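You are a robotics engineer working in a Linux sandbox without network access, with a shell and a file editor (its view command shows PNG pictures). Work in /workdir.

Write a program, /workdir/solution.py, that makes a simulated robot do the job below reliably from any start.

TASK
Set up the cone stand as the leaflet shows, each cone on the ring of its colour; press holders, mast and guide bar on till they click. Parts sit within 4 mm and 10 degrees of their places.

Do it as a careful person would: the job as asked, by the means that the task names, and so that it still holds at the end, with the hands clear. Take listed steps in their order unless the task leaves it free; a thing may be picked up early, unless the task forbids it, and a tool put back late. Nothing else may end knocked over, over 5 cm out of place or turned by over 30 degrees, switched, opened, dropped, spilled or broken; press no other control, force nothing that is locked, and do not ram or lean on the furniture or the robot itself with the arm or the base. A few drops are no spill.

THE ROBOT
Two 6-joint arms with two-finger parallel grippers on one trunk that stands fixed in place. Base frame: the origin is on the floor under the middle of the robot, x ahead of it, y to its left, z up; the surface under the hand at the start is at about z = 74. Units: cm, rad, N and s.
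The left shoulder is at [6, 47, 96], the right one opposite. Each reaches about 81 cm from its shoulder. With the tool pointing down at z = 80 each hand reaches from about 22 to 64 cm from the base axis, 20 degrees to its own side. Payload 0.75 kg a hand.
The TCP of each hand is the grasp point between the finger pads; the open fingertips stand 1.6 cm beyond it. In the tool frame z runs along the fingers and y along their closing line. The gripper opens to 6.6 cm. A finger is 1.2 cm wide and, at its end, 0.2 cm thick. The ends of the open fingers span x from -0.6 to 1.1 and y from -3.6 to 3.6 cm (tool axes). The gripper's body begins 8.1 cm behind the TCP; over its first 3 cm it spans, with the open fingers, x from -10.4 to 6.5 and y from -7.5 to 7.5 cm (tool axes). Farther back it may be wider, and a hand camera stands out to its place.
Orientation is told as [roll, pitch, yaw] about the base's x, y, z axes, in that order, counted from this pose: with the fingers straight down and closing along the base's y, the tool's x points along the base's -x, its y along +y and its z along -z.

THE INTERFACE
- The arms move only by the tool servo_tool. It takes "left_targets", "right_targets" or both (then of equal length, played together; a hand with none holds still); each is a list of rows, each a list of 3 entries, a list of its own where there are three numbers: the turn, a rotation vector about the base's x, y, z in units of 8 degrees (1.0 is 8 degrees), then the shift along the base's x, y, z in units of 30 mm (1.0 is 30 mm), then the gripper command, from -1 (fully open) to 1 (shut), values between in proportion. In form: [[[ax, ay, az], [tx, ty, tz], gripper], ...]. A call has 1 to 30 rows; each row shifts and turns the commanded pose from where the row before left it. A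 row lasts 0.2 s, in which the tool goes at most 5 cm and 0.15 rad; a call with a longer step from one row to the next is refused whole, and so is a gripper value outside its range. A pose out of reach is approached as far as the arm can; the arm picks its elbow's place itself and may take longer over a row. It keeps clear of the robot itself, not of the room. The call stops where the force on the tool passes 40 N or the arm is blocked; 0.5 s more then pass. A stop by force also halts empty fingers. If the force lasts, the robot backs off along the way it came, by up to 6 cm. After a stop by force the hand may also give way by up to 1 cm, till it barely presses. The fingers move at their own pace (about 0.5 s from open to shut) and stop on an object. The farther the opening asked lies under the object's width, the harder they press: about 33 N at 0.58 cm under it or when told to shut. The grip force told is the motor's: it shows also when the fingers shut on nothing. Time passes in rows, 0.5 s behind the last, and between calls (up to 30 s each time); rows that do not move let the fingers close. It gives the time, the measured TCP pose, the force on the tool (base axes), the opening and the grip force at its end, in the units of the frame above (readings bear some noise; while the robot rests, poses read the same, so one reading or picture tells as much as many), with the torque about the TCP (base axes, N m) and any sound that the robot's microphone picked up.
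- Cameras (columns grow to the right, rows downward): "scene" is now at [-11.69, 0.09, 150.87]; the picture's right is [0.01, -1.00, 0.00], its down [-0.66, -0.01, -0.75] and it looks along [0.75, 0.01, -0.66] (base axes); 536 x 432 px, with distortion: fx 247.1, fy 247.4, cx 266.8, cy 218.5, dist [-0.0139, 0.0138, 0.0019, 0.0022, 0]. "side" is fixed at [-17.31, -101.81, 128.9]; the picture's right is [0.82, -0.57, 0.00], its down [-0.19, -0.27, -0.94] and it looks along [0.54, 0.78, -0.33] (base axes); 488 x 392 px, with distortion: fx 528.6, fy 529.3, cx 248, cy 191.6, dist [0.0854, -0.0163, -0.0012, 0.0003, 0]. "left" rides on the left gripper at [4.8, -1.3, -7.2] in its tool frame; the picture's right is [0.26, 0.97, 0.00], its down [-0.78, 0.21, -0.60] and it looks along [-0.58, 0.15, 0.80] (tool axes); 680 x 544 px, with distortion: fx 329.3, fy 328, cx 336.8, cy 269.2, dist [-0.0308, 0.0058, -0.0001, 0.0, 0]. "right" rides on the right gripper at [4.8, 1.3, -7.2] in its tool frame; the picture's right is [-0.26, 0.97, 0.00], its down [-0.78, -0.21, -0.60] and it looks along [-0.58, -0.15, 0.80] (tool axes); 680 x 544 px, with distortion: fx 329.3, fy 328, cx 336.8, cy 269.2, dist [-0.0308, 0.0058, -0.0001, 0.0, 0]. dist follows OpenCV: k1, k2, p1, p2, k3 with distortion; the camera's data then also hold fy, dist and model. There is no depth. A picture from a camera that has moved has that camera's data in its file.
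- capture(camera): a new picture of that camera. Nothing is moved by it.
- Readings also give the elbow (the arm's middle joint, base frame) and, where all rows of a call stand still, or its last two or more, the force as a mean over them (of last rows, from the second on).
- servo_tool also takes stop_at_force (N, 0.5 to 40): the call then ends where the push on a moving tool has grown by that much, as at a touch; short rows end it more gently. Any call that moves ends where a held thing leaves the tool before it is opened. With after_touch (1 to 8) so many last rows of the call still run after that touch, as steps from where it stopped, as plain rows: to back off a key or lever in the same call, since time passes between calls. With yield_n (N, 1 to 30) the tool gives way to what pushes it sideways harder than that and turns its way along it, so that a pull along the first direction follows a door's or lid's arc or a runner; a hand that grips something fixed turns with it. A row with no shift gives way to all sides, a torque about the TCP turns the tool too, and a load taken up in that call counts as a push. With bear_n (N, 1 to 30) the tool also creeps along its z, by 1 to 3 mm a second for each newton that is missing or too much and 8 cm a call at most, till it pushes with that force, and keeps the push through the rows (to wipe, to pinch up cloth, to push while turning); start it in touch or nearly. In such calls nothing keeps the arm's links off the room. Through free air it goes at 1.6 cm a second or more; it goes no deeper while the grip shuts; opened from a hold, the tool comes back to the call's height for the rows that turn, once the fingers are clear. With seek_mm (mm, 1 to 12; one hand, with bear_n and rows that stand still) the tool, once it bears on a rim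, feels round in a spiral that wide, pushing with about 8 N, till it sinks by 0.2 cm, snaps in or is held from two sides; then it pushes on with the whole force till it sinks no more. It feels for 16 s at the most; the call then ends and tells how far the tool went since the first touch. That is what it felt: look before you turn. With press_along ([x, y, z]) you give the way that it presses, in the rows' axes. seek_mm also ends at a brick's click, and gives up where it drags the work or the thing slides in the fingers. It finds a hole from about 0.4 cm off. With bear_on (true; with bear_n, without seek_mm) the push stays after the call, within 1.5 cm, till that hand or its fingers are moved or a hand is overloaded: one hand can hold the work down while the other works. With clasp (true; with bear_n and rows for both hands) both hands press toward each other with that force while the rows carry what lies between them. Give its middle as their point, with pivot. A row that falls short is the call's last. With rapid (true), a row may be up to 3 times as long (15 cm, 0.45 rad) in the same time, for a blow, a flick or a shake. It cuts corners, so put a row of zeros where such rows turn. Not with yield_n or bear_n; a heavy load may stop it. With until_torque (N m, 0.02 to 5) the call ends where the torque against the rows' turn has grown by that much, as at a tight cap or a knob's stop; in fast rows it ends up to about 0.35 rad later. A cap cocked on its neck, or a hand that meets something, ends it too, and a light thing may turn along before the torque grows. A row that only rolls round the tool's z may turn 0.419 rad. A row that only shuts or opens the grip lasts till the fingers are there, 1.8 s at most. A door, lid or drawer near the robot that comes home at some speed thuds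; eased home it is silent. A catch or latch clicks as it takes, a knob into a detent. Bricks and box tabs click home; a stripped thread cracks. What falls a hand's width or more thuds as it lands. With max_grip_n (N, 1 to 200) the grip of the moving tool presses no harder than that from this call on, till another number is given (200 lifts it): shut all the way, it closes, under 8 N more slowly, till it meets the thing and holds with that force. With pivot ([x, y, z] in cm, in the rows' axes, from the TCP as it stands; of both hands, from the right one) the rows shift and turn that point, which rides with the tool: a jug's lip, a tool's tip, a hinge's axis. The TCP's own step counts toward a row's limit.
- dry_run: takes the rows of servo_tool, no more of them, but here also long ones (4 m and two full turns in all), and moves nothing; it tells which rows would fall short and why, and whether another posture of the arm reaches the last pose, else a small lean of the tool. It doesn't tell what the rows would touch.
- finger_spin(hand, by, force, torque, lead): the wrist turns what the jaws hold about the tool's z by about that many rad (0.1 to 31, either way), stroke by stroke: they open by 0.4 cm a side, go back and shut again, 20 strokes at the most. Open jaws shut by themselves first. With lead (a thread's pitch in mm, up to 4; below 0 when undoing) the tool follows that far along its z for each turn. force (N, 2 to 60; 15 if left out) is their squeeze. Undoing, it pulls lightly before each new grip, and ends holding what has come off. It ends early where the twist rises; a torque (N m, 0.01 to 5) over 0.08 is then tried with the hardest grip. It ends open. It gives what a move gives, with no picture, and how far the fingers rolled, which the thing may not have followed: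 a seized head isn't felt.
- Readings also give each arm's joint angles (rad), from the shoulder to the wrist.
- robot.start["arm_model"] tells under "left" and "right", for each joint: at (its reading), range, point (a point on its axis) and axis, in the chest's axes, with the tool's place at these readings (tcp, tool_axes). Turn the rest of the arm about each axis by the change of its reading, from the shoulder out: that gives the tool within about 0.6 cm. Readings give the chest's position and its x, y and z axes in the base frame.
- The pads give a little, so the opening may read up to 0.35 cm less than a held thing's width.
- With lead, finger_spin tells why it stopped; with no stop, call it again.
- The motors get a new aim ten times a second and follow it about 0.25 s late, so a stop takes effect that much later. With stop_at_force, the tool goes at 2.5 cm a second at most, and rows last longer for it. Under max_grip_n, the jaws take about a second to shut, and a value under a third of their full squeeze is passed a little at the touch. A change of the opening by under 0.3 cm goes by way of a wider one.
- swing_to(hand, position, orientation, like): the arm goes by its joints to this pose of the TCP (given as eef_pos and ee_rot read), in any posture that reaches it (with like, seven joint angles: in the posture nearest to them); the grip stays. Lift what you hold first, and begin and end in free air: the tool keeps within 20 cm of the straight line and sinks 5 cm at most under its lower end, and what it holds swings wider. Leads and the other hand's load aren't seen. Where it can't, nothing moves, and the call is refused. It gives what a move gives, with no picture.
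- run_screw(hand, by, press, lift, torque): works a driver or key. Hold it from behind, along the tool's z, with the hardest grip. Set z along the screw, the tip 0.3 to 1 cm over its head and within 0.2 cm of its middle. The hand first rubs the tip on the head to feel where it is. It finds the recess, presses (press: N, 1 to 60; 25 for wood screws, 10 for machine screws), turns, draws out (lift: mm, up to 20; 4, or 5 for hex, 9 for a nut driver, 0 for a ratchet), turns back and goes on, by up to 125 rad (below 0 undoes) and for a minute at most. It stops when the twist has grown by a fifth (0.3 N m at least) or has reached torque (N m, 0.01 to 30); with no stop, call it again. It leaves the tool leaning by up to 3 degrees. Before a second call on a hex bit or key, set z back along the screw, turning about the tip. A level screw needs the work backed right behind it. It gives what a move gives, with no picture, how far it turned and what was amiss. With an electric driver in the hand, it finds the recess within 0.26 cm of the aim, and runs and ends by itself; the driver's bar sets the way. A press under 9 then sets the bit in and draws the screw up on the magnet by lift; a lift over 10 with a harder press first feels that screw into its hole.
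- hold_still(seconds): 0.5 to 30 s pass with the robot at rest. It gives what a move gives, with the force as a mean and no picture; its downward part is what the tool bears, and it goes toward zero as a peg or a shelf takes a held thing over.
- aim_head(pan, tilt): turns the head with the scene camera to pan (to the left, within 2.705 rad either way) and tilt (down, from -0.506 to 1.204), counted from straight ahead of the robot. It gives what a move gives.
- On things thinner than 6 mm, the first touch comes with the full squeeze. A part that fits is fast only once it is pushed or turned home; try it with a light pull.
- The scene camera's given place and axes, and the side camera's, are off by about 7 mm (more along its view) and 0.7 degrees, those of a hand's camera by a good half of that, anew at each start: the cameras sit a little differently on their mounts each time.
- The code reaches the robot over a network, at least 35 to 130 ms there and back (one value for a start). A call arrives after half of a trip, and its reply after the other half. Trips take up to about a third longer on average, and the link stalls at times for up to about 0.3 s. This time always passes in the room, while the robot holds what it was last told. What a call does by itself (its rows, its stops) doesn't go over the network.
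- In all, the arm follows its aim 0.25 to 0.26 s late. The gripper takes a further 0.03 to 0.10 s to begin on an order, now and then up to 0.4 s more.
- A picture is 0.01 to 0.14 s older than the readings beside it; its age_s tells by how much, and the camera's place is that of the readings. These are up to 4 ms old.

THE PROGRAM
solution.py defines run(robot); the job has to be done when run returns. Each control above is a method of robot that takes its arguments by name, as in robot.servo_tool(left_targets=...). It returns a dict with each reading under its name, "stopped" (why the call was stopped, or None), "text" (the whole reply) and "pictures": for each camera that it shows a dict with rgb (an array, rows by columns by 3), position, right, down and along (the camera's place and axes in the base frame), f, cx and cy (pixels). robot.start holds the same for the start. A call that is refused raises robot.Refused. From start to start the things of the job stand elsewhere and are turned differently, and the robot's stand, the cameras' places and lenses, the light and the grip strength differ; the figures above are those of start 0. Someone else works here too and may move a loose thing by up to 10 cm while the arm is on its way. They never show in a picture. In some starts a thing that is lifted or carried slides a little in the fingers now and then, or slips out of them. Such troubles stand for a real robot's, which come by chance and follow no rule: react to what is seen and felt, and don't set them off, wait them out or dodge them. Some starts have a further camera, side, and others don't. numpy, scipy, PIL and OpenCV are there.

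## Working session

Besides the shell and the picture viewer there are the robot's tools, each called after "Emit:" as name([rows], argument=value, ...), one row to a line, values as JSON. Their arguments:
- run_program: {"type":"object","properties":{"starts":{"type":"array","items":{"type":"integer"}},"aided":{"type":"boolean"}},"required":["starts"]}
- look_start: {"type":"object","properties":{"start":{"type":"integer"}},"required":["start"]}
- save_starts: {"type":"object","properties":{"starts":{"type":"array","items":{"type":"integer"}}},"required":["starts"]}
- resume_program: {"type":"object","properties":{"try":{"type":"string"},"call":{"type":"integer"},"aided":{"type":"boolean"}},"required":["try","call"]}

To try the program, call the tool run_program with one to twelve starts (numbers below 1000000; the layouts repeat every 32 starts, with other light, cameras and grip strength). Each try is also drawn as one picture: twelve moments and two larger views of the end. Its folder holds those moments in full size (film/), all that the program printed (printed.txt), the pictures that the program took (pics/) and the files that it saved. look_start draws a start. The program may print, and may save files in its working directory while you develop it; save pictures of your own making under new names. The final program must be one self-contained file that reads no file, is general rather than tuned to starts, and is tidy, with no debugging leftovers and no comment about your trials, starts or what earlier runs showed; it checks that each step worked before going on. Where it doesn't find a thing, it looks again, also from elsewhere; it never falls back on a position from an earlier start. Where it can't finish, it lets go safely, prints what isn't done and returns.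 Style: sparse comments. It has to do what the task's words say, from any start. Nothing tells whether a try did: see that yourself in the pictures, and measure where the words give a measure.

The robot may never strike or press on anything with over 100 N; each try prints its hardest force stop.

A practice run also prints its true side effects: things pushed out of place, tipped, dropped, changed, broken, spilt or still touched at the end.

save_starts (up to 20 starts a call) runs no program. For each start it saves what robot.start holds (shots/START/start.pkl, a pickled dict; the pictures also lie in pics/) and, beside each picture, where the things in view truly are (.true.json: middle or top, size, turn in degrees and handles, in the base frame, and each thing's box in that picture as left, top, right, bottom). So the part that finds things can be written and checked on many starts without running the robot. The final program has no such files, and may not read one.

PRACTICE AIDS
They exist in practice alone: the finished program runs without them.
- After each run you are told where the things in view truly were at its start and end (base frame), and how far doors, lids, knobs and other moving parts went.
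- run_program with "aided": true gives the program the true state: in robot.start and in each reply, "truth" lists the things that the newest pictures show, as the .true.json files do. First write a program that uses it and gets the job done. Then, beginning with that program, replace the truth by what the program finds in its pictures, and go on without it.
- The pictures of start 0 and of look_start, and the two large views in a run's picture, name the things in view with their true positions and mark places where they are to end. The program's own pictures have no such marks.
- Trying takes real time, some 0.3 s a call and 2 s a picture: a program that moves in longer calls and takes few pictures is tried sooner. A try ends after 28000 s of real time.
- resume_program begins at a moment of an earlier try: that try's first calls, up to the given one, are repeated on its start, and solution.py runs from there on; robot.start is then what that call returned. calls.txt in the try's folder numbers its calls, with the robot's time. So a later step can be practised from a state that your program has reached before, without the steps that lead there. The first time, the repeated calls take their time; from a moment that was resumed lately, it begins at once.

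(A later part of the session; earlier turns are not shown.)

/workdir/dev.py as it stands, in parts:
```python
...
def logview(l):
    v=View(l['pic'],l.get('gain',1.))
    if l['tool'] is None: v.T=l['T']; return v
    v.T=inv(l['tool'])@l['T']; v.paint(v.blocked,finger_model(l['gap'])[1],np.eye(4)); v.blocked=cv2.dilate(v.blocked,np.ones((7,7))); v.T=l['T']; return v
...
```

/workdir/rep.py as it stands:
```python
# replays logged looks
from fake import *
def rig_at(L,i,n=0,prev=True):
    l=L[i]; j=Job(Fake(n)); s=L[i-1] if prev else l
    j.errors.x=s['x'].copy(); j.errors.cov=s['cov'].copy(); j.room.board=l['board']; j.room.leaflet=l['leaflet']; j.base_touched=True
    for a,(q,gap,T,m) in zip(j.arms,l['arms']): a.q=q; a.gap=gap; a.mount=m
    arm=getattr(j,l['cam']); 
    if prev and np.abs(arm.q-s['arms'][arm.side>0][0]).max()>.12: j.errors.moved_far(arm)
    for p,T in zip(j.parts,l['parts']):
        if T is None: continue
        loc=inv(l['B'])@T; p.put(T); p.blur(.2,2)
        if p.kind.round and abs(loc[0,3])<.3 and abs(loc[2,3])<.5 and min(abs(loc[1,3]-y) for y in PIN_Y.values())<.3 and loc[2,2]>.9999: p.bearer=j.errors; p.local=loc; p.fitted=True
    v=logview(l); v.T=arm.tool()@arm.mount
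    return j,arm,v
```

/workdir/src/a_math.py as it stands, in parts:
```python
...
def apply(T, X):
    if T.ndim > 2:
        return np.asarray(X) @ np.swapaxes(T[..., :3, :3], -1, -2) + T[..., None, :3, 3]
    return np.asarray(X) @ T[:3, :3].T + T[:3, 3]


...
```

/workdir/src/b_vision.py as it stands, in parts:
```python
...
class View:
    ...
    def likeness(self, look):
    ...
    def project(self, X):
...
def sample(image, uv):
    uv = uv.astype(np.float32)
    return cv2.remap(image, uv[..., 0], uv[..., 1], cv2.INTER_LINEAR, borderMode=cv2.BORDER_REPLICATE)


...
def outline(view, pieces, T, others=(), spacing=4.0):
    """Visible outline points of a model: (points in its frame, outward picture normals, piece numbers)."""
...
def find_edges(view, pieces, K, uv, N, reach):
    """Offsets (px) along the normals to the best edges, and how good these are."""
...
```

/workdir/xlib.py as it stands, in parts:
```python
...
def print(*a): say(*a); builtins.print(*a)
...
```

View /workdir/v/b.png

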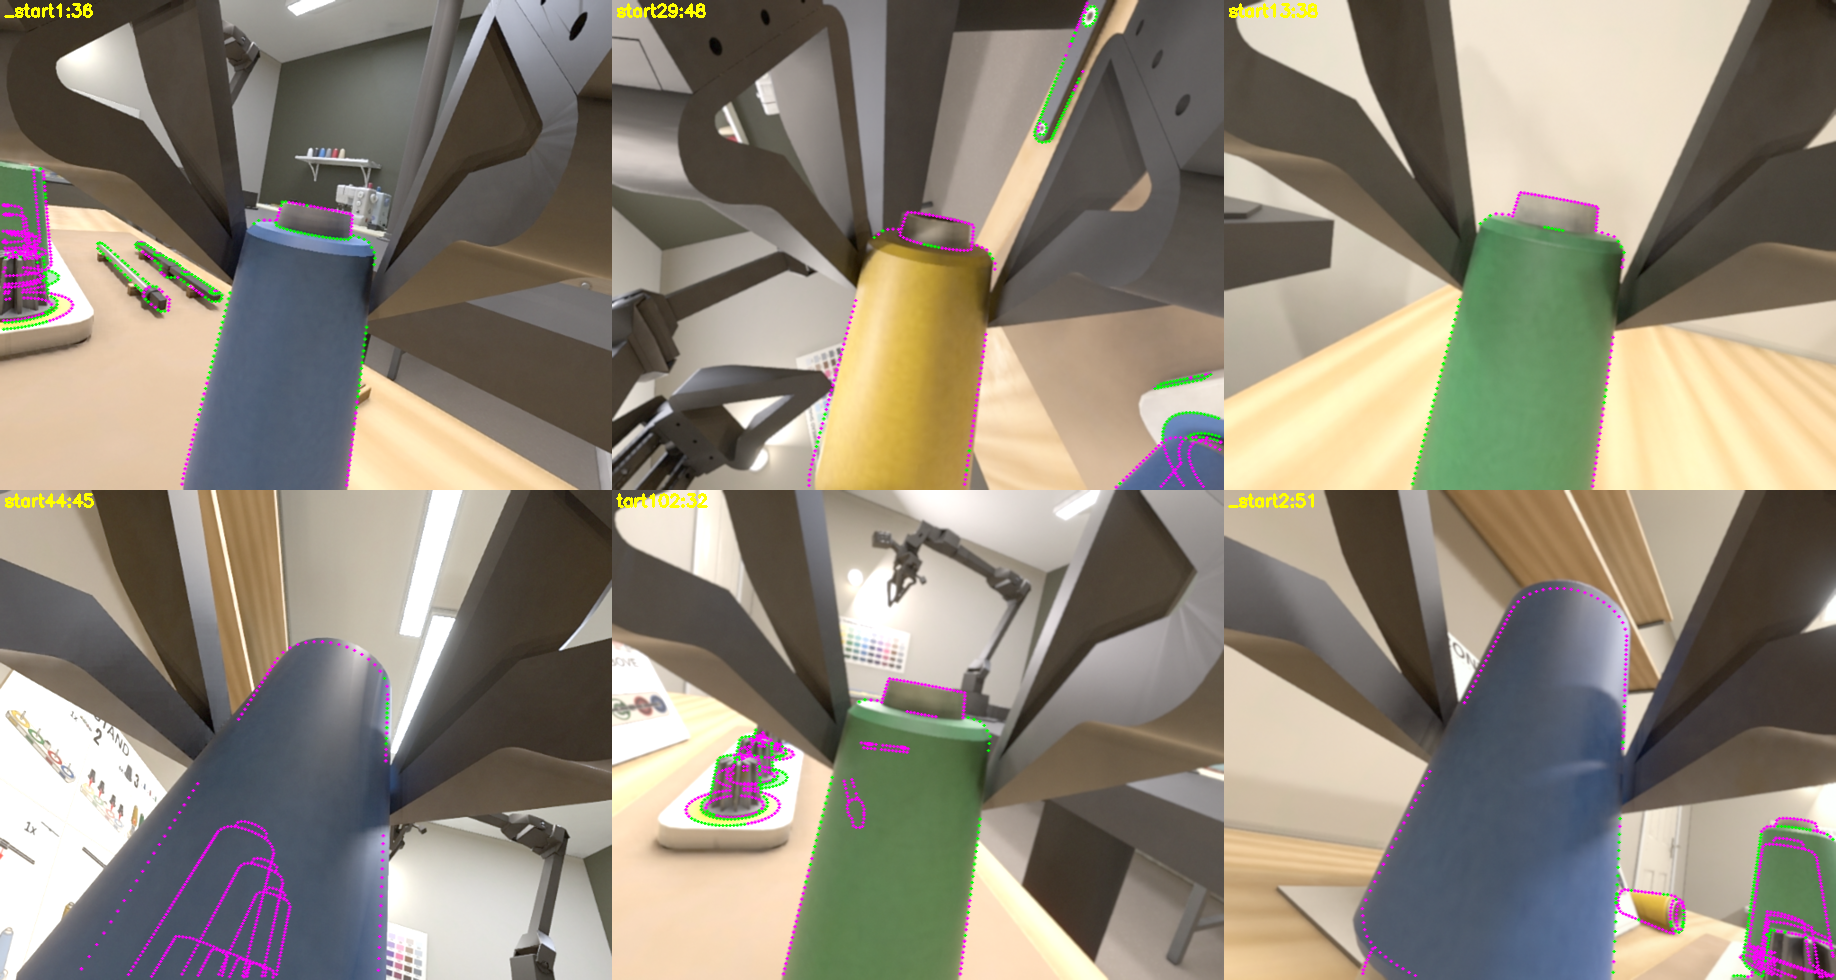

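View /workdir/v/a.png

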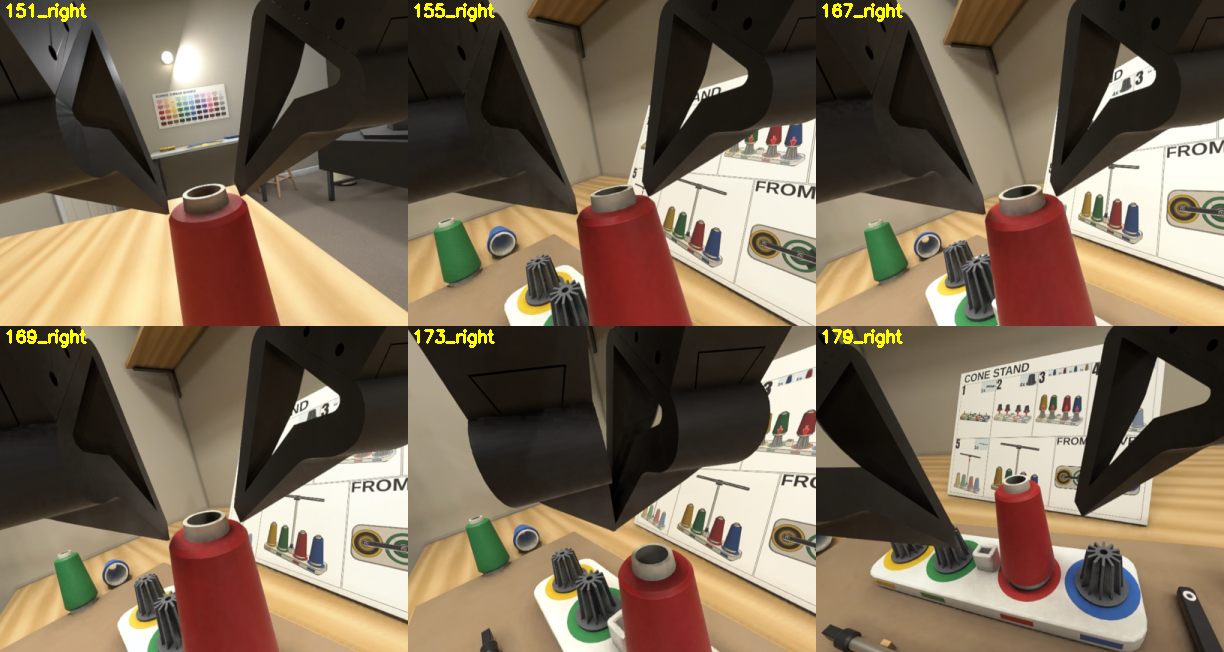

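```bash
cd /workdir && cat > q7.py <<'EOF'
from rep import *
ims=[]
for a in sys.argv[1].split(','):
    run,i,k=a.split(':'); l=log(run)[int(i)]; k=int(k); v=logview(l); T=l['parts'][k]; m=MODELS[k]; look=m[0].look
    X,N,K=outline(v,m,T); uv=v.project(apply(T,X)); off,q=find_edges(v,m,K,uv,N,7)
    print(a,len(X))
    for n in np.flatnonzero(K==0)[::9]:
        s=np.array([-24,-16,-11,-6,-2,2,6]); P=(uv[n]+off[n]*N[n]+s[:,None]*N[n])[None]
        print('  z %.1f off %.1f q %.2f'%(X[n,2],off[n],q[n]),'like',sample(v.likeness(look),P)[0].round(1),'steel %.1f'%sample(v.likeness('steel'),P)[0][4],sample(v.rgb,P)[0][[2,4,5]].round().astype(int).tolist())
EOF
python3 q7.py 024_start1:36:7,024_start29:48:4,025_start13:38:5,032_start102:32:5 2>&1 | cut -c1-170
```

```text
024_start1:36:7 134
  z 1.1 off -1.8 q 0.36 like [1.  0.7 0.6 0.1 0.  0.  0. ] steel 1.0 [[62, 68, 88], [90, 88, 105], [210, 173, 139]]
  z 2.6 off -1.5 q 0.51 like [1.  1.  0.9 0.5 0.  0.  0. ] steel 1.0 [[60, 68, 89], [94, 93, 111], [213, 176, 144]]
  z 4.3 off -1.2 q 0.54 like [1.  1.  1.  0.8 0.  0.  0. ] steel 1.0 [[58, 67, 89], [88, 88, 106], [220, 183, 150]]
  z 6.0 off -0.9 q 0.54 like [1.  1.  1.  0.6 0.  0.  0. ] steel 1.0 [[58, 69, 90], [93, 94, 107], [226, 187, 153]]
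  z 7.7 off -0.7 q 0.55 like [1.  1.  1.  0.7 0.  0.  0. ] steel 1.0 [[52, 64, 86], [87, 86, 97], [254, 206, 151]]
  z 9.9 off -0.0 q 0.87 like [1. 1. 1. 1. 1. 0. 0.] steel 0.8 [[44, 70, 118], [120, 155, 224], [101, 103, 115]]
  z 6.6 off 0.4 q 0.48 like [1. 1. 1. 1. 0. 0. 0.] steel 1.0 [[43, 52, 67], [52, 55, 65], [23, 19, 16]]
  z 4.8 off -2.8 q 0.23 like [1.  1.  0.8 0.3 0.  0.  0. ] steel 1.0 [[50, 58, 73], [65, 66, 76], [88, 78, 78]]
  z 3.1 off -4.3 q 0.11 like [1.  0.8 0.4 0.  0.  0.  0. ] steel 1.0 [[56, 61, 76], [70, 69, 78], [88, 81, 83]]
024_start29:48:4 133
  z 1.1 off 0.5 q 0.02 like [0.6 0.2 0.2 0.  0.  0.  0. ] steel 1.0 [[234, 188, 100], [150, 137, 121], [151, 138, 121]]
  z 2.2 off 2.5 q 0.09 like [0.3 0.2 0.2 0.  0.  0.  0. ] steel 1.0 [[251, 209, 114], [223, 211, 194], [145, 139, 133]]
  z 4.0 off 3.9 q 0.31 like [0.  0.2 0.6 0.  0.  0.  0. ] steel 1.0 [[258, 215, 108], [196, 187, 181], [47, 43, 39]]
  z 5.8 off 2.1 q 0.30 like [0.  0.5 0.7 0.3 0.  0.  0. ] steel 0.9 [[256, 210, 103], [194, 178, 151], [118, 114, 109]]
  z 7.5 off -7.1 q 0.07 like [0.  0.  0.1 0.6 0.1 0.  0. ] steel 0.0 [[241, 195, 106], [241, 197, 107], [249, 209, 132]]
  z 9.9 off -0.3 q 0.04 like [1.  1.  1.  0.5 0.  0.  0. ] steel 0.0 [[73, 50, 11], [90, 64, 31], [234, 195, 144]]
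  z 6.7 off 0.7 q 0.05 like [1. 1. 1. 1. 0. 0. 0.] steel 0.0 [[123, 87, 31], [146, 106, 55], [239, 201, 154]]
  z 5.0 off 2.7 q 0.21 like [1.  1.  1.  1.  0.1 0.  0. ] steel 0.0 [[139, 96, 31], [154, 112, 57], [247, 212, 165]]
  z 3.3 off 0.7 q 0.27 like [1.  1.  1.  1.  0.6 0.  0. ] steel 0.0 [[146, 101, 36], [150, 105, 47], [156, 112, 63]]
025_start13:38:5 113
  z 1.6 off -0.0 q 0.64 like [1.  1.  1.  1.  0.6 0.  0. ] steel 0.0 [[80, 133, 76], [120, 138, 79], [263, 218, 149]]
  z 3.3 off -0.0 q 0.77 like [1.  1.  1.  1.  0.8 0.  0. ] steel 0.0 [[80, 142, 79], [119, 141, 81], [263, 215, 140]]
  z 5.0 off -0.1 q 0.90 like [1. 1. 1. 1. 1. 0. 0.] steel 0.0 [[74, 136, 76], [115, 143, 83], [278, 233, 158]]
  z 6.8 off -0.3 q 0.92 like [1. 1. 1. 1. 1. 0. 0.] steel 0.0 [[66, 127, 70], [99, 135, 78], [282, 251, 182]]
  z 9.9 off -1.8 q 0.86 like [1. 1. 1. 1. 1. 0. 0.] steel 0.8 [[55, 113, 63], [124, 159, 109], [226, 214, 180]]
  z 9.2 off 0.1 q 0.14 like [1. 1. 1. 1. 0. 0. 0.] steel 0.1 [[25, 36, 17], [28, 27, 15], [206, 184, 154]]
  z 5.8 off 0.2 q 0.24 like [1.  1.  1.  1.  0.1 0.  0. ] steel 0.0 [[74, 106, 58], [117, 123, 72], [282, 241, 171]]
  z 4.1 off 0.2 q 0.13 like [1.  1.  1.  1.  0.1 0.  0. ] steel 0.0 [[77, 109, 58], [123, 126, 72], [262, 213, 140]]
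032_start102:32:5 119
  z 1.2 off 0.3 q 0.12 like [1.  1.  1.  0.6 0.  0.  0. ] steel 0.2 [[80, 98, 58], [114, 115, 75], [226, 188, 146]]
  z 2.9 off -6.8 q 0.13 like [1.  1.  1.  1.  1.  0.7 0. ] steel 0.0 [[66, 92, 49], [79, 99, 57], [91, 106, 64]]
  z 4.7 off 0.6 q 0.13 like [1. 1. 1. 1. 0. 0. 0.] steel 0.1 [[73, 97, 56], [119, 122, 78], [247, 205, 160]]
  z 6.4 off 0.5 q 0.17 like [1.  1.  1.  1.  0.1 0.  0. ] steel 0.3 [[70, 94, 55], [115, 119, 80], [243, 204, 163]]
  z 9.9 off -1.0 q 0.56 like [1.  1.  1.  0.1 0.  0.  0. ] steel 1.0 [[56, 102, 59], [270, 270, 272], [117, 113, 105]]
  z 9.4 off 0.9 q 0.63 like [1. 1. 1. 1. 1. 0. 0.] steel 0.4 [[30, 50, 24], [23, 30, 18], [50, 47, 42]]
  z 5.9 off -0.1 q 0.21 like [1.  1.  1.  1.  0.2 0.  0. ] steel 0.0 [[59, 84, 42], [92, 98, 57], [268, 244, 181]]
  z 4.1 off -0.5 q 0.10 like [1. 1. 1. 1. 0. 0. 0.] steel 0.0 [[65, 89, 47], [103, 107, 64], [247, 208, 164]]
  z 2.4 off -7.1 q 0.26 like [1.  1.  1.  1.  1.  0.5 0. ] steel 0.0 [[67, 91, 48], [78, 96, 52], [92, 104, 59]]
```

```bash
cd /workdir && ls && wc -l src/* && cat mk.sh
```

```text
a2.py
base0.py
base1.py
col.py
cov.py
dbg.py
dev.py
drop.py
e1.py
e10.py
e2.py
e3.py
e4.py
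e5.py
e6.py
e7.py
e8.py
e9.py
ed.py
f1.py
f2.py
fake.py
fall.sh
fault.py
faults.sh
fing.pkl
fing.py
g1.py
kin.py
lay.py
layouts.pkl
lv.py
lz.py
m1.py
m2.py
m3.py
m4.py
mk.sh
mont.py
mv.py
ov.py
p1.py
p2.py
p3.py
p4.py
p5.py
p6.py
pics
pnp.pkl
pv.py
q1.py
q2.py
q3.py
q4.py
q5.py
q6.py
q7.py
rc.py
rc.sh
rep.py
res.py
rf.py
rfs.py
rg.py
ringcal.py
rl.py
rl2.py
rl3.py
rl4.py
rl5.py
rm.py
rp2.py
rp3.py
rp4.py
rp5.py
rp5.sh
rp6.py
rp6.sh
rp7.py
rp8.py
runs
sh1.py
sh2.py
shapefit.py
shots
sim.py
skip.py
solution.py
src
src_old10
src_old2
src_old3
src_old4
src_old5
src_old6
src_old7
src_old8
src_old9
start0
t1.py
t10.py
t11.py
t12.py
t13.py
t14.py
t15.py
t16.py
t17.py
t18.py
t19.py
t2.py
t20.py
t21.py
t22.py
t23.py
t24.py
t25.py
t26.py
t27.py
t3.py
t30.py
t4.py
t5.py
t6.py
t7.py
t8.py
t9.py
tr.sh
v
xlib.py
    88 src/a_math.py
   311 src/b_vision.py
   140 src/c_models.py
   136 src/c_parts.py
   283 src/d_arm.py
   118 src/e_space.py
   205 src/f_plan.py
   233 src/g_find.py
   323 src/h_job.py
   477 src/i_job.py
  2314 total
#!/bin/bash
# mk.sh -> traced build; mk.sh final -> plain build
if [ "$1" = final ]; then cat src/*.py > solution.py; else cat src/*.py xlib.py $1 > solution.py; fi
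python3 -c "import ast;ast.parse(open('solution.py').read())"
```

```bash
cd /workdir && cat src/b_vision.py
```

```text
# ---------------------------------------------------------------- pictures and edge fitting

COLOURS = ("yellow", "green", "red", "blue")
EDGE_BIAS, MIRROR_BIAS = 0.35, 1.5


class Piece:
    """A convex part of a model. A flat one (with a facing) is seen from that side only."""

    def __init__(self, points, look, around=None, facing=None, weight=1.0, edges=True):
        self.points = np.asarray(points, float)
        self.look, self.around, self.facing = look, around, facing
        self.weight, self.edges, self.shiny = weight, edges, look in ("steel", "mirror")
        self.planes = None
        if facing is None:
            self.planes = np.unique(ConvexHull(self.points).equations.round(5), axis=0)

    def moved(self, T, trust):
        other = copy.copy(self)
        other.points, other.weight = apply(T, self.points), trust * self.weight
        if self.facing is None:
            other.planes = self.planes @ inv(T)
        else:
            other.facing = T[:3, :3] @ self.facing
        return other

    def hides(self, eye, X, margin=0.0, beyond=-0.12):
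        """Whether the sight lines from eye to X (and so much farther) pass through the piece."""
        d = X - eye
        length = np.linalg.norm(d, axis=1)
        start = self.planes[:, :3] @ eye + self.planes[:, 3] - margin
        rate = (d / length[:, None]) @ self.planes[:, :3].T
        t = -start / np.where(np.abs(rate) < 1e-9, 1e-9, rate)
        enter = np.where(rate < 0, t, -np.inf).max(1)
        leave = np.where(rate >= 0, t, np.inf).min(1)
        return (enter < leave) & (enter < length + beyond) & (leave > 0)


class View:
    """A picture with its camera; T (columns: right, down, along) is the camera's pose."""

    def __init__(self, pic, gain=1.0):
        u, _, v = np.linalg.svd(np.array([pic["right"], pic["down"], pic["along"]], float).T)
        self.read = pose(pic["position"], u @ v)
        self.T = self.read
        self.K = np.array([[pic["f"], 0, pic["cx"]], [0, pic.get("fy", pic["f"]), pic["cy"]], [0, 0, 1.0]])
        self.dist = np.array(pic.get("dist", [0] * 5), float)
        self.gain = gain
        self.rgb = cv2.GaussianBlur((np.asarray(pic["rgb"]) * gain).astype(np.float32), (0, 0), 0.6)
        self.height, self.width = self.rgb.shape[:2]
        self.blocked = self.blank()
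        self.maps = {}

    @property
    def eye(self):
        return self.T[:3, 3]

    def regained(self, gain):
        other = copy.copy(self)
        other.rgb, other.gain, other.maps = (self.rgb * gain / self.gain).astype(np.float32), gain, {}
        return other

    def likeness(self, look):
        if not self.maps:
            log = np.log(self.rgb + 6)
            u, v = log[..., 0] - log[..., 1], log[..., 2] - log[..., 1]
            value = self.rgb.max(2)
            level, tint = np.log(value + 8), np.maximum(np.abs(u), np.abs(v))
            neutral = soft(u - v, 0.44, 0.26) * soft(tint, 0.34, 0.22)
            dull = soft(0.48 - (u - v) + 0.55 * (5.2 - level), 0.2, 0.45)
            self.maps = {
                "yellow": soft(-v, 0.55, 0.74) * soft(u, 0.5, 0.38) * soft(u, -0.15, -0.05) * soft(-v - u, 0.3, 0.45),
                "green": soft(np.minimum(-u, -v), 0.04, 0.18),
                "red": soft(u, 0.42, 0.65) * soft(u + v, 0.05, 0.3),
                "blue": soft(np.minimum(v, v - u - 0.15), 0.08, 0.22),
                "level": level,
                "grey": neutral,
                "dark": np.maximum(dull * soft(tint, 0.4, 0.28) * soft(value, 175, 135), soft(value, 50, 30)),
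                "steel": np.maximum(soft(u - v, 0.42, 0.28), soft(value, 135, 100)) * soft(tint, 0.45, 0.33),
                "black": soft(value, 95, 55),
                "white": neutral * soft(value, 90, 150),
                "odd": np.maximum(np.maximum(dull, soft(u - v, 0.34, 0.2)), soft(u - v, 0.8, 1) * soft(value, 70, 100)),
            }
        return self.maps[look]

    def project(self, X):
        C = (np.asarray(X) - self.eye) @ self.T[:3, :3]
        z = np.maximum(C[..., 2], 0.05)
        x, y = C[..., 0] / z, C[..., 1] / z
        r = np.minimum(x * x + y * y, 2.5)
        k1, k2, p1, p2, k3 = self.dist
        g = 1 + r * (k1 + r * (k2 + r * k3))
        cx, cy = np.clip(x, -1.6, 1.6), np.clip(y, -1.6, 1.6)
        x, y = x * g + 2 * p1 * cx * cy + p2 * (r + 2 * cx * cx), y * g + p1 * (r + 2 * cy * cy) + 2 * p2 * cx * cy
        return np.stack([self.K[0, 0] * x + self.K[0, 2], self.K[1, 1] * y + self.K[1, 2]], -1)

    def depth(self, X):
        return (np.asarray(X) - self.eye) @ self.T[:3, 2]

    def rays(self, uv):
        n = cv2.undistortPoints(np.asarray(uv, float).reshape(-1, 1, 2), self.K, self.dist).reshape(-1, 2)
        return np.c_[n, np.ones(len(n))] @ self.T[:3, :3].T

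    def at_height(self, uv, z):
        r = self.rays(uv)
        return self.eye + r * ((z - self.eye[2]) / np.minimum(r[:, 2], -1e-3))[:, None]

    def open_at(self, uv, border=3):
        u, v = np.round(uv[..., 0]).astype(int), np.round(uv[..., 1]).astype(int)
        inside = (u >= border) & (u < self.width - border) & (v >= border) & (v < self.height - border)
        return inside & (self.blocked[v.clip(0, self.height - 1), u.clip(0, self.width - 1)] == 0)

    def patch(self, point, half, scale):
        """A view of what lies within half (cm) round a point, at scale pixels a cm, and a way to cut maps to it."""
        zoom, size = scale * self.depth(point) / self.K[0, 0], int(2 * half * scale)
        A = np.r_[np.c_[zoom * np.eye(2), size / 2 - zoom * self.project(point)], [[0, 0, 1]]]
        small = copy.copy(self)
        small.K, small.width, small.height = A @ self.K, size, size
        return small, lambda image: cv2.warpAffine(cv2.GaussianBlur(image, (0, 0), 0.35 / zoom), A[:2], (size, size))

    def blank(self):
        return np.zeros((self.height, self.width), np.uint8)

    def paint(self, image, pieces, T, value=1):
        for piece in pieces:
            X = apply(T, piece.points)
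            X = X[self.depth(X) > 0.4]
            if len(X) > 2:
                hull = cv2.convexHull(self.project(X).clip(-2e4, 2e4).astype(np.float32))
                cv2.fillConvexPoly(image, np.round(hull * 16).astype(np.int32), value, cv2.LINE_8, 4)
        return image


def sample(image, uv):
    uv = uv.astype(np.float32)
    return cv2.remap(image, uv[..., 0], uv[..., 1], cv2.INTER_LINEAR, borderMode=cv2.BORDER_REPLICATE)


def in_sight(view, X, others):
    """Which points show in the picture, past the other models (pieces, pose)."""
    keep = view.open_at(view.project(X))
    for pieces, T in others:
        eye, local = apply(inv(T), view.eye), apply(inv(T), X)
        for piece in pieces:
            if piece.planes is not None and keep.any():
                keep[keep] = ~piece.hides(eye, local[keep], 0.15, 0.0)
    return keep


def outline(view, pieces, T, others=(), spacing=4.0):
    """Visible outline points of a model: (points in its frame, outward picture normals, piece numbers)."""
    eye = apply(inv(T), view.eye)
    points, normals, owners = [], [], []
    for k, piece in enumerate(pieces):
        P = piece.points
        if not piece.edges or (piece.facing is not None and unit(eye - P.mean(0)) @ piece.facing < 0.12):
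            continue
        C = apply(inv(view.T) @ T, P)
        if C[:, 2].min() < 0.5:
            continue
        order = cv2.convexHull((C[:, :2] / C[:, 2:] * 300).astype(np.float32), returnPoints=False)[:, 0]
        A, B = P[order], P[np.roll(order, -1)]
        step = view.project(apply(T, B)) - view.project(apply(T, A))
        ends = np.r_[0, np.cumsum(np.linalg.norm(step, axis=1) + 1e-6)]
        count = int(np.clip(ends[-1] / spacing, 8, 160))
        at = (np.arange(count) + 0.5) * ends[-1] / count
        i = np.searchsorted(ends, at) - 1
        points.append(A[i] + (B[i] - A[i]) * ((at - ends[i]) / (ends[i + 1] - ends[i]))[:, None])
        normals.append(unit(np.c_[step[i, 1], -step[i, 0]]))
        owners.append(np.full(count, k))
    if not points:
        return np.zeros((0, 3)), np.zeros((0, 2)), np.zeros(0, int)
    X, N, K = np.concatenate(points), np.concatenate(normals), np.concatenate(owners)
    keep = view.open_at(view.project(apply(T, X)))
    X, N, K = X[keep], N[keep], K[keep]
    for k, piece in enumerate(pieces):
        if piece.planes is not None and len(X):
            same = np.array([p.look == piece.look and p.facing is None for p in pieces])[K]
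            keep = (K == k) | ~piece.hides(eye, X, 0.02, np.where(same, 99.0, -0.25))
            X, N, K = X[keep], N[keep], K[keep]
    keep = in_sight(view, apply(T, X), others)
    return X[keep], N[keep], K[keep]


def edge_gate(view, pieces, K, inner, outer):
    """How well the picture inside and outside an edge has the looks that the pieces ask for."""
    gate = np.ones(inner.shape[:-1], np.float32)
    for look, around in {(pieces[k].look, pieces[k].around) for k in np.unique(K)}:
        rows = np.array([(p.look, p.around) == (look, around) for p in pieces])[K]
        inside = lambda name: sample(view.likeness(name), inner[rows])
        outside = lambda name: sample(view.likeness(name), outer[rows])
        if look in ("darker", "lighter"):
            g = soft((outside("level") - inside("level")) * (1 if look == "darker" else -1), 0.05, 0.35)
        elif look == "dark":
            g = soft(outside("level") - inside("level"), -0.15, 0.25) * (0.65 + 0.35 * inside("dark")) \
                * (1 - 0.6 * outside("dark"))
        elif look == "mirror":
            g = 0.25 + 0.75 * soft(outside("level") - inside("level"), 0.02, 0.2)
        elif look == "steel":
            g = 0.5 + 0.5 * (inside("grey") - outside("grey"))
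        elif look in COLOURS and not around:
            # Thread turns pale toward its outline.
            deeper = sample(view.likeness(look), 3 * inner[rows] - 2 * outer[rows])
            g = np.maximum(inside(look), 0.6 * deeper * inside("steel")) * (1 - 0.85 * outside(look))
        else:
            g = inside(look) * (1 if around else 1 - 0.85 * outside(look))
        gate[rows] = g * outside(around) if around else g
    return gate


def find_edges(view, pieces, K, uv, N, reach):
    """Offsets (px) along the normals to the best edges, and how good these are."""
    s = np.arange(-reach - 1.5, reach + 1.6, 0.5)
    line = uv[:, None] + N[:, None] * s[None, :, None]
    colour = sample(view.rgb, line)
    slope = np.linalg.norm(colour[:, 4:] - colour[:, :-4], axis=2)
    left, mid, right = slope[:, :-2], slope[:, 1:-1], slope[:, 2:]
    line, s = line[:, 3:-3], s[3:-3]
    gate = edge_gate(view, pieces, K, line - 2.2 * N[:, None], line + 2.2 * N[:, None])
    quality = gate * mid / (mid + 14) * ((mid >= left) & (mid > right)) * view.open_at(line)
    best = (quality * (1 - 0.45 * (s / (reach + 0.5)) ** 2)).argmax(1)
    rows = np.arange(len(uv))
    a, b, c = left[rows, best], mid[rows, best], right[rows, best]
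    return s[best] + 0.25 * np.clip((a - c) / np.minimum(a - 2 * b + c, -1e-6), -1, 1), quality[rows, best]


def best_shift(view, pieces, T, others, reach):
    """Searches the picture round the expected outline; gives T moved across the line of sight."""
    X, N, K = outline(view, pieces, T, others, 6.0)
    if len(X) < 8:
        return T
    X, N, K = (a[::1 + len(K) // 160] for a in (X, N, K))
    uv = view.project(apply(T, X))
    stride = 2.0 if reach < 26 else 3.0
    s = np.arange(-reach, reach + 0.1, stride)
    shifts = np.stack(np.meshgrid(s, s), -1).reshape(-1, 2)
    at = uv[:, None] + shifts[None]
    gate = edge_gate(view, pieces, K, at - 3 * N[:, None], at + 3 * N[:, None]) * view.open_at(at)
    shift = shifts[(gate.mean(0) * (1 - 0.2 * (shifts ** 2).sum(1) / reach ** 2)).argmax()]
    middle = apply(T, X.mean(0))
    centre = view.project(middle)
    a, b = view.rays([centre, centre + shift])
    return shifted(T, (unit(b) - unit(a)) * np.linalg.norm(middle - view.eye))


def spread(shift, twist, axes=None):
    """Information matrix of a pose known to so many cm and degrees along the given axes."""
    A = np.kron(np.eye(2), np.eye(3) if axes is None else axes)
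    sigma = np.r_[np.broadcast_to(shift, 3), np.broadcast_to(twist, 3) * DEG]
    return A @ np.diag(sigma ** -2.0) @ A.T


class Fit:
    """Pose T of a model, with the share (support) and number (count) of outline points that met an edge."""

    def __init__(self, T, info, support=0.0, count=0):
        self.T, self.info, self.support, self.count = T, info, support, count


def fit_model(view, pieces, T, prior, others=(), reaches=(8, 5, 3, 2), centre=None):
    """Moves a model till its outline lies on the edges in the view; prior holds it near centre."""
    centre = T if centre is None else centre
    weights, mirrors = np.array([p.weight for p in pieces]), np.array([p.shiny for p in pieces])
    for reach in reaches:
        X, N, K = outline(view, pieces, T, others)
        if len(X) < 6:
            return Fit(T, prior)
        uv = view.project(apply(T, X))
        offset, quality = find_edges(view, pieces, K, uv, N, reach)
        goal, weight = uv + N * offset[:, None], quality * (quality > 0.15) * weights[K]
        if np.count_nonzero(weight) < 6:
            return Fit(T, prior)
        # A picture's outlines may all show too wide or too narrow, and highlights do the same to each mirroring piece.
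        groups, member = np.unique(np.where(mirrors[K], K, -1), return_inverse=True)
        member, bias = np.eye(len(groups))[member], np.where(groups < 0, EDGE_BIAS, MIRROR_BIAS)
        for scale in np.array([0.6, 0.35, 0.25, 0.25]) * reach:
            W = apply(T, X)
            uv = view.project(W)
            miss = ((goal - uv) * N).sum(1)
            G = np.stack([((view.project(W + 0.01 * e) - uv) * N).sum(1) * 100 for e in np.eye(3)], 1)
            J, scale = np.c_[G, np.cross(W - T[:3, 3], G)], scale + mirrors[K]
            w = weight / (1 + (miss / scale) ** 2) ** 2 / np.maximum(scale, 0.7) ** 2
            lean, total = (J.T * w) @ member, w @ member + bias ** -2
            info = prior + (J.T * w) @ J - lean / total @ lean.T
            pull = -prior @ between(centre, T) + J.T @ (w * miss) - lean / total @ (w * miss @ member)
            T = nudge(T, np.linalg.solve(info, pull))
    met = (weight > 0) & (np.abs(miss) < 1.2 + mirrors[K])
    shares = [met[kind].mean() for kind in (mirrors[K], ~mirrors[K]) if kind.sum() >= min(20, len(K) / 2)]
    return Fit(T, info, np.mean(shares), int(met.sum()))


def search_model(view, pieces, T, prior, others, reach):
    """Like fit_model for a pose that may be off by reach pixels, and nearer or farther than thought."""
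    if reach <= 9:
        best = fit_model(view, pieces, T, prior, others, (7, 4, 2, 2))
        if best.support > 0.75:
            return best
    else:
        best = Fit(T, prior)
    X = outline(view, pieces, T, others)[0]
    sight = apply(T, X.mean(0)) - view.eye if len(X) else np.zeros(3)
    for scale in (0, -1, 1):
        start = shifted(T, sight * scale * np.clip(reach / 330, 0.03, 0.07))
        start = best_shift(view, pieces, start, others, max(reach, 10))
        fit = fit_model(view, pieces, start, prior, others, (14, 9, 6, 4, 2, 2), T)
        best = max(best, fit, key=lambda f: f.support)
        if best.support > 0.8:
            break
    return best
```

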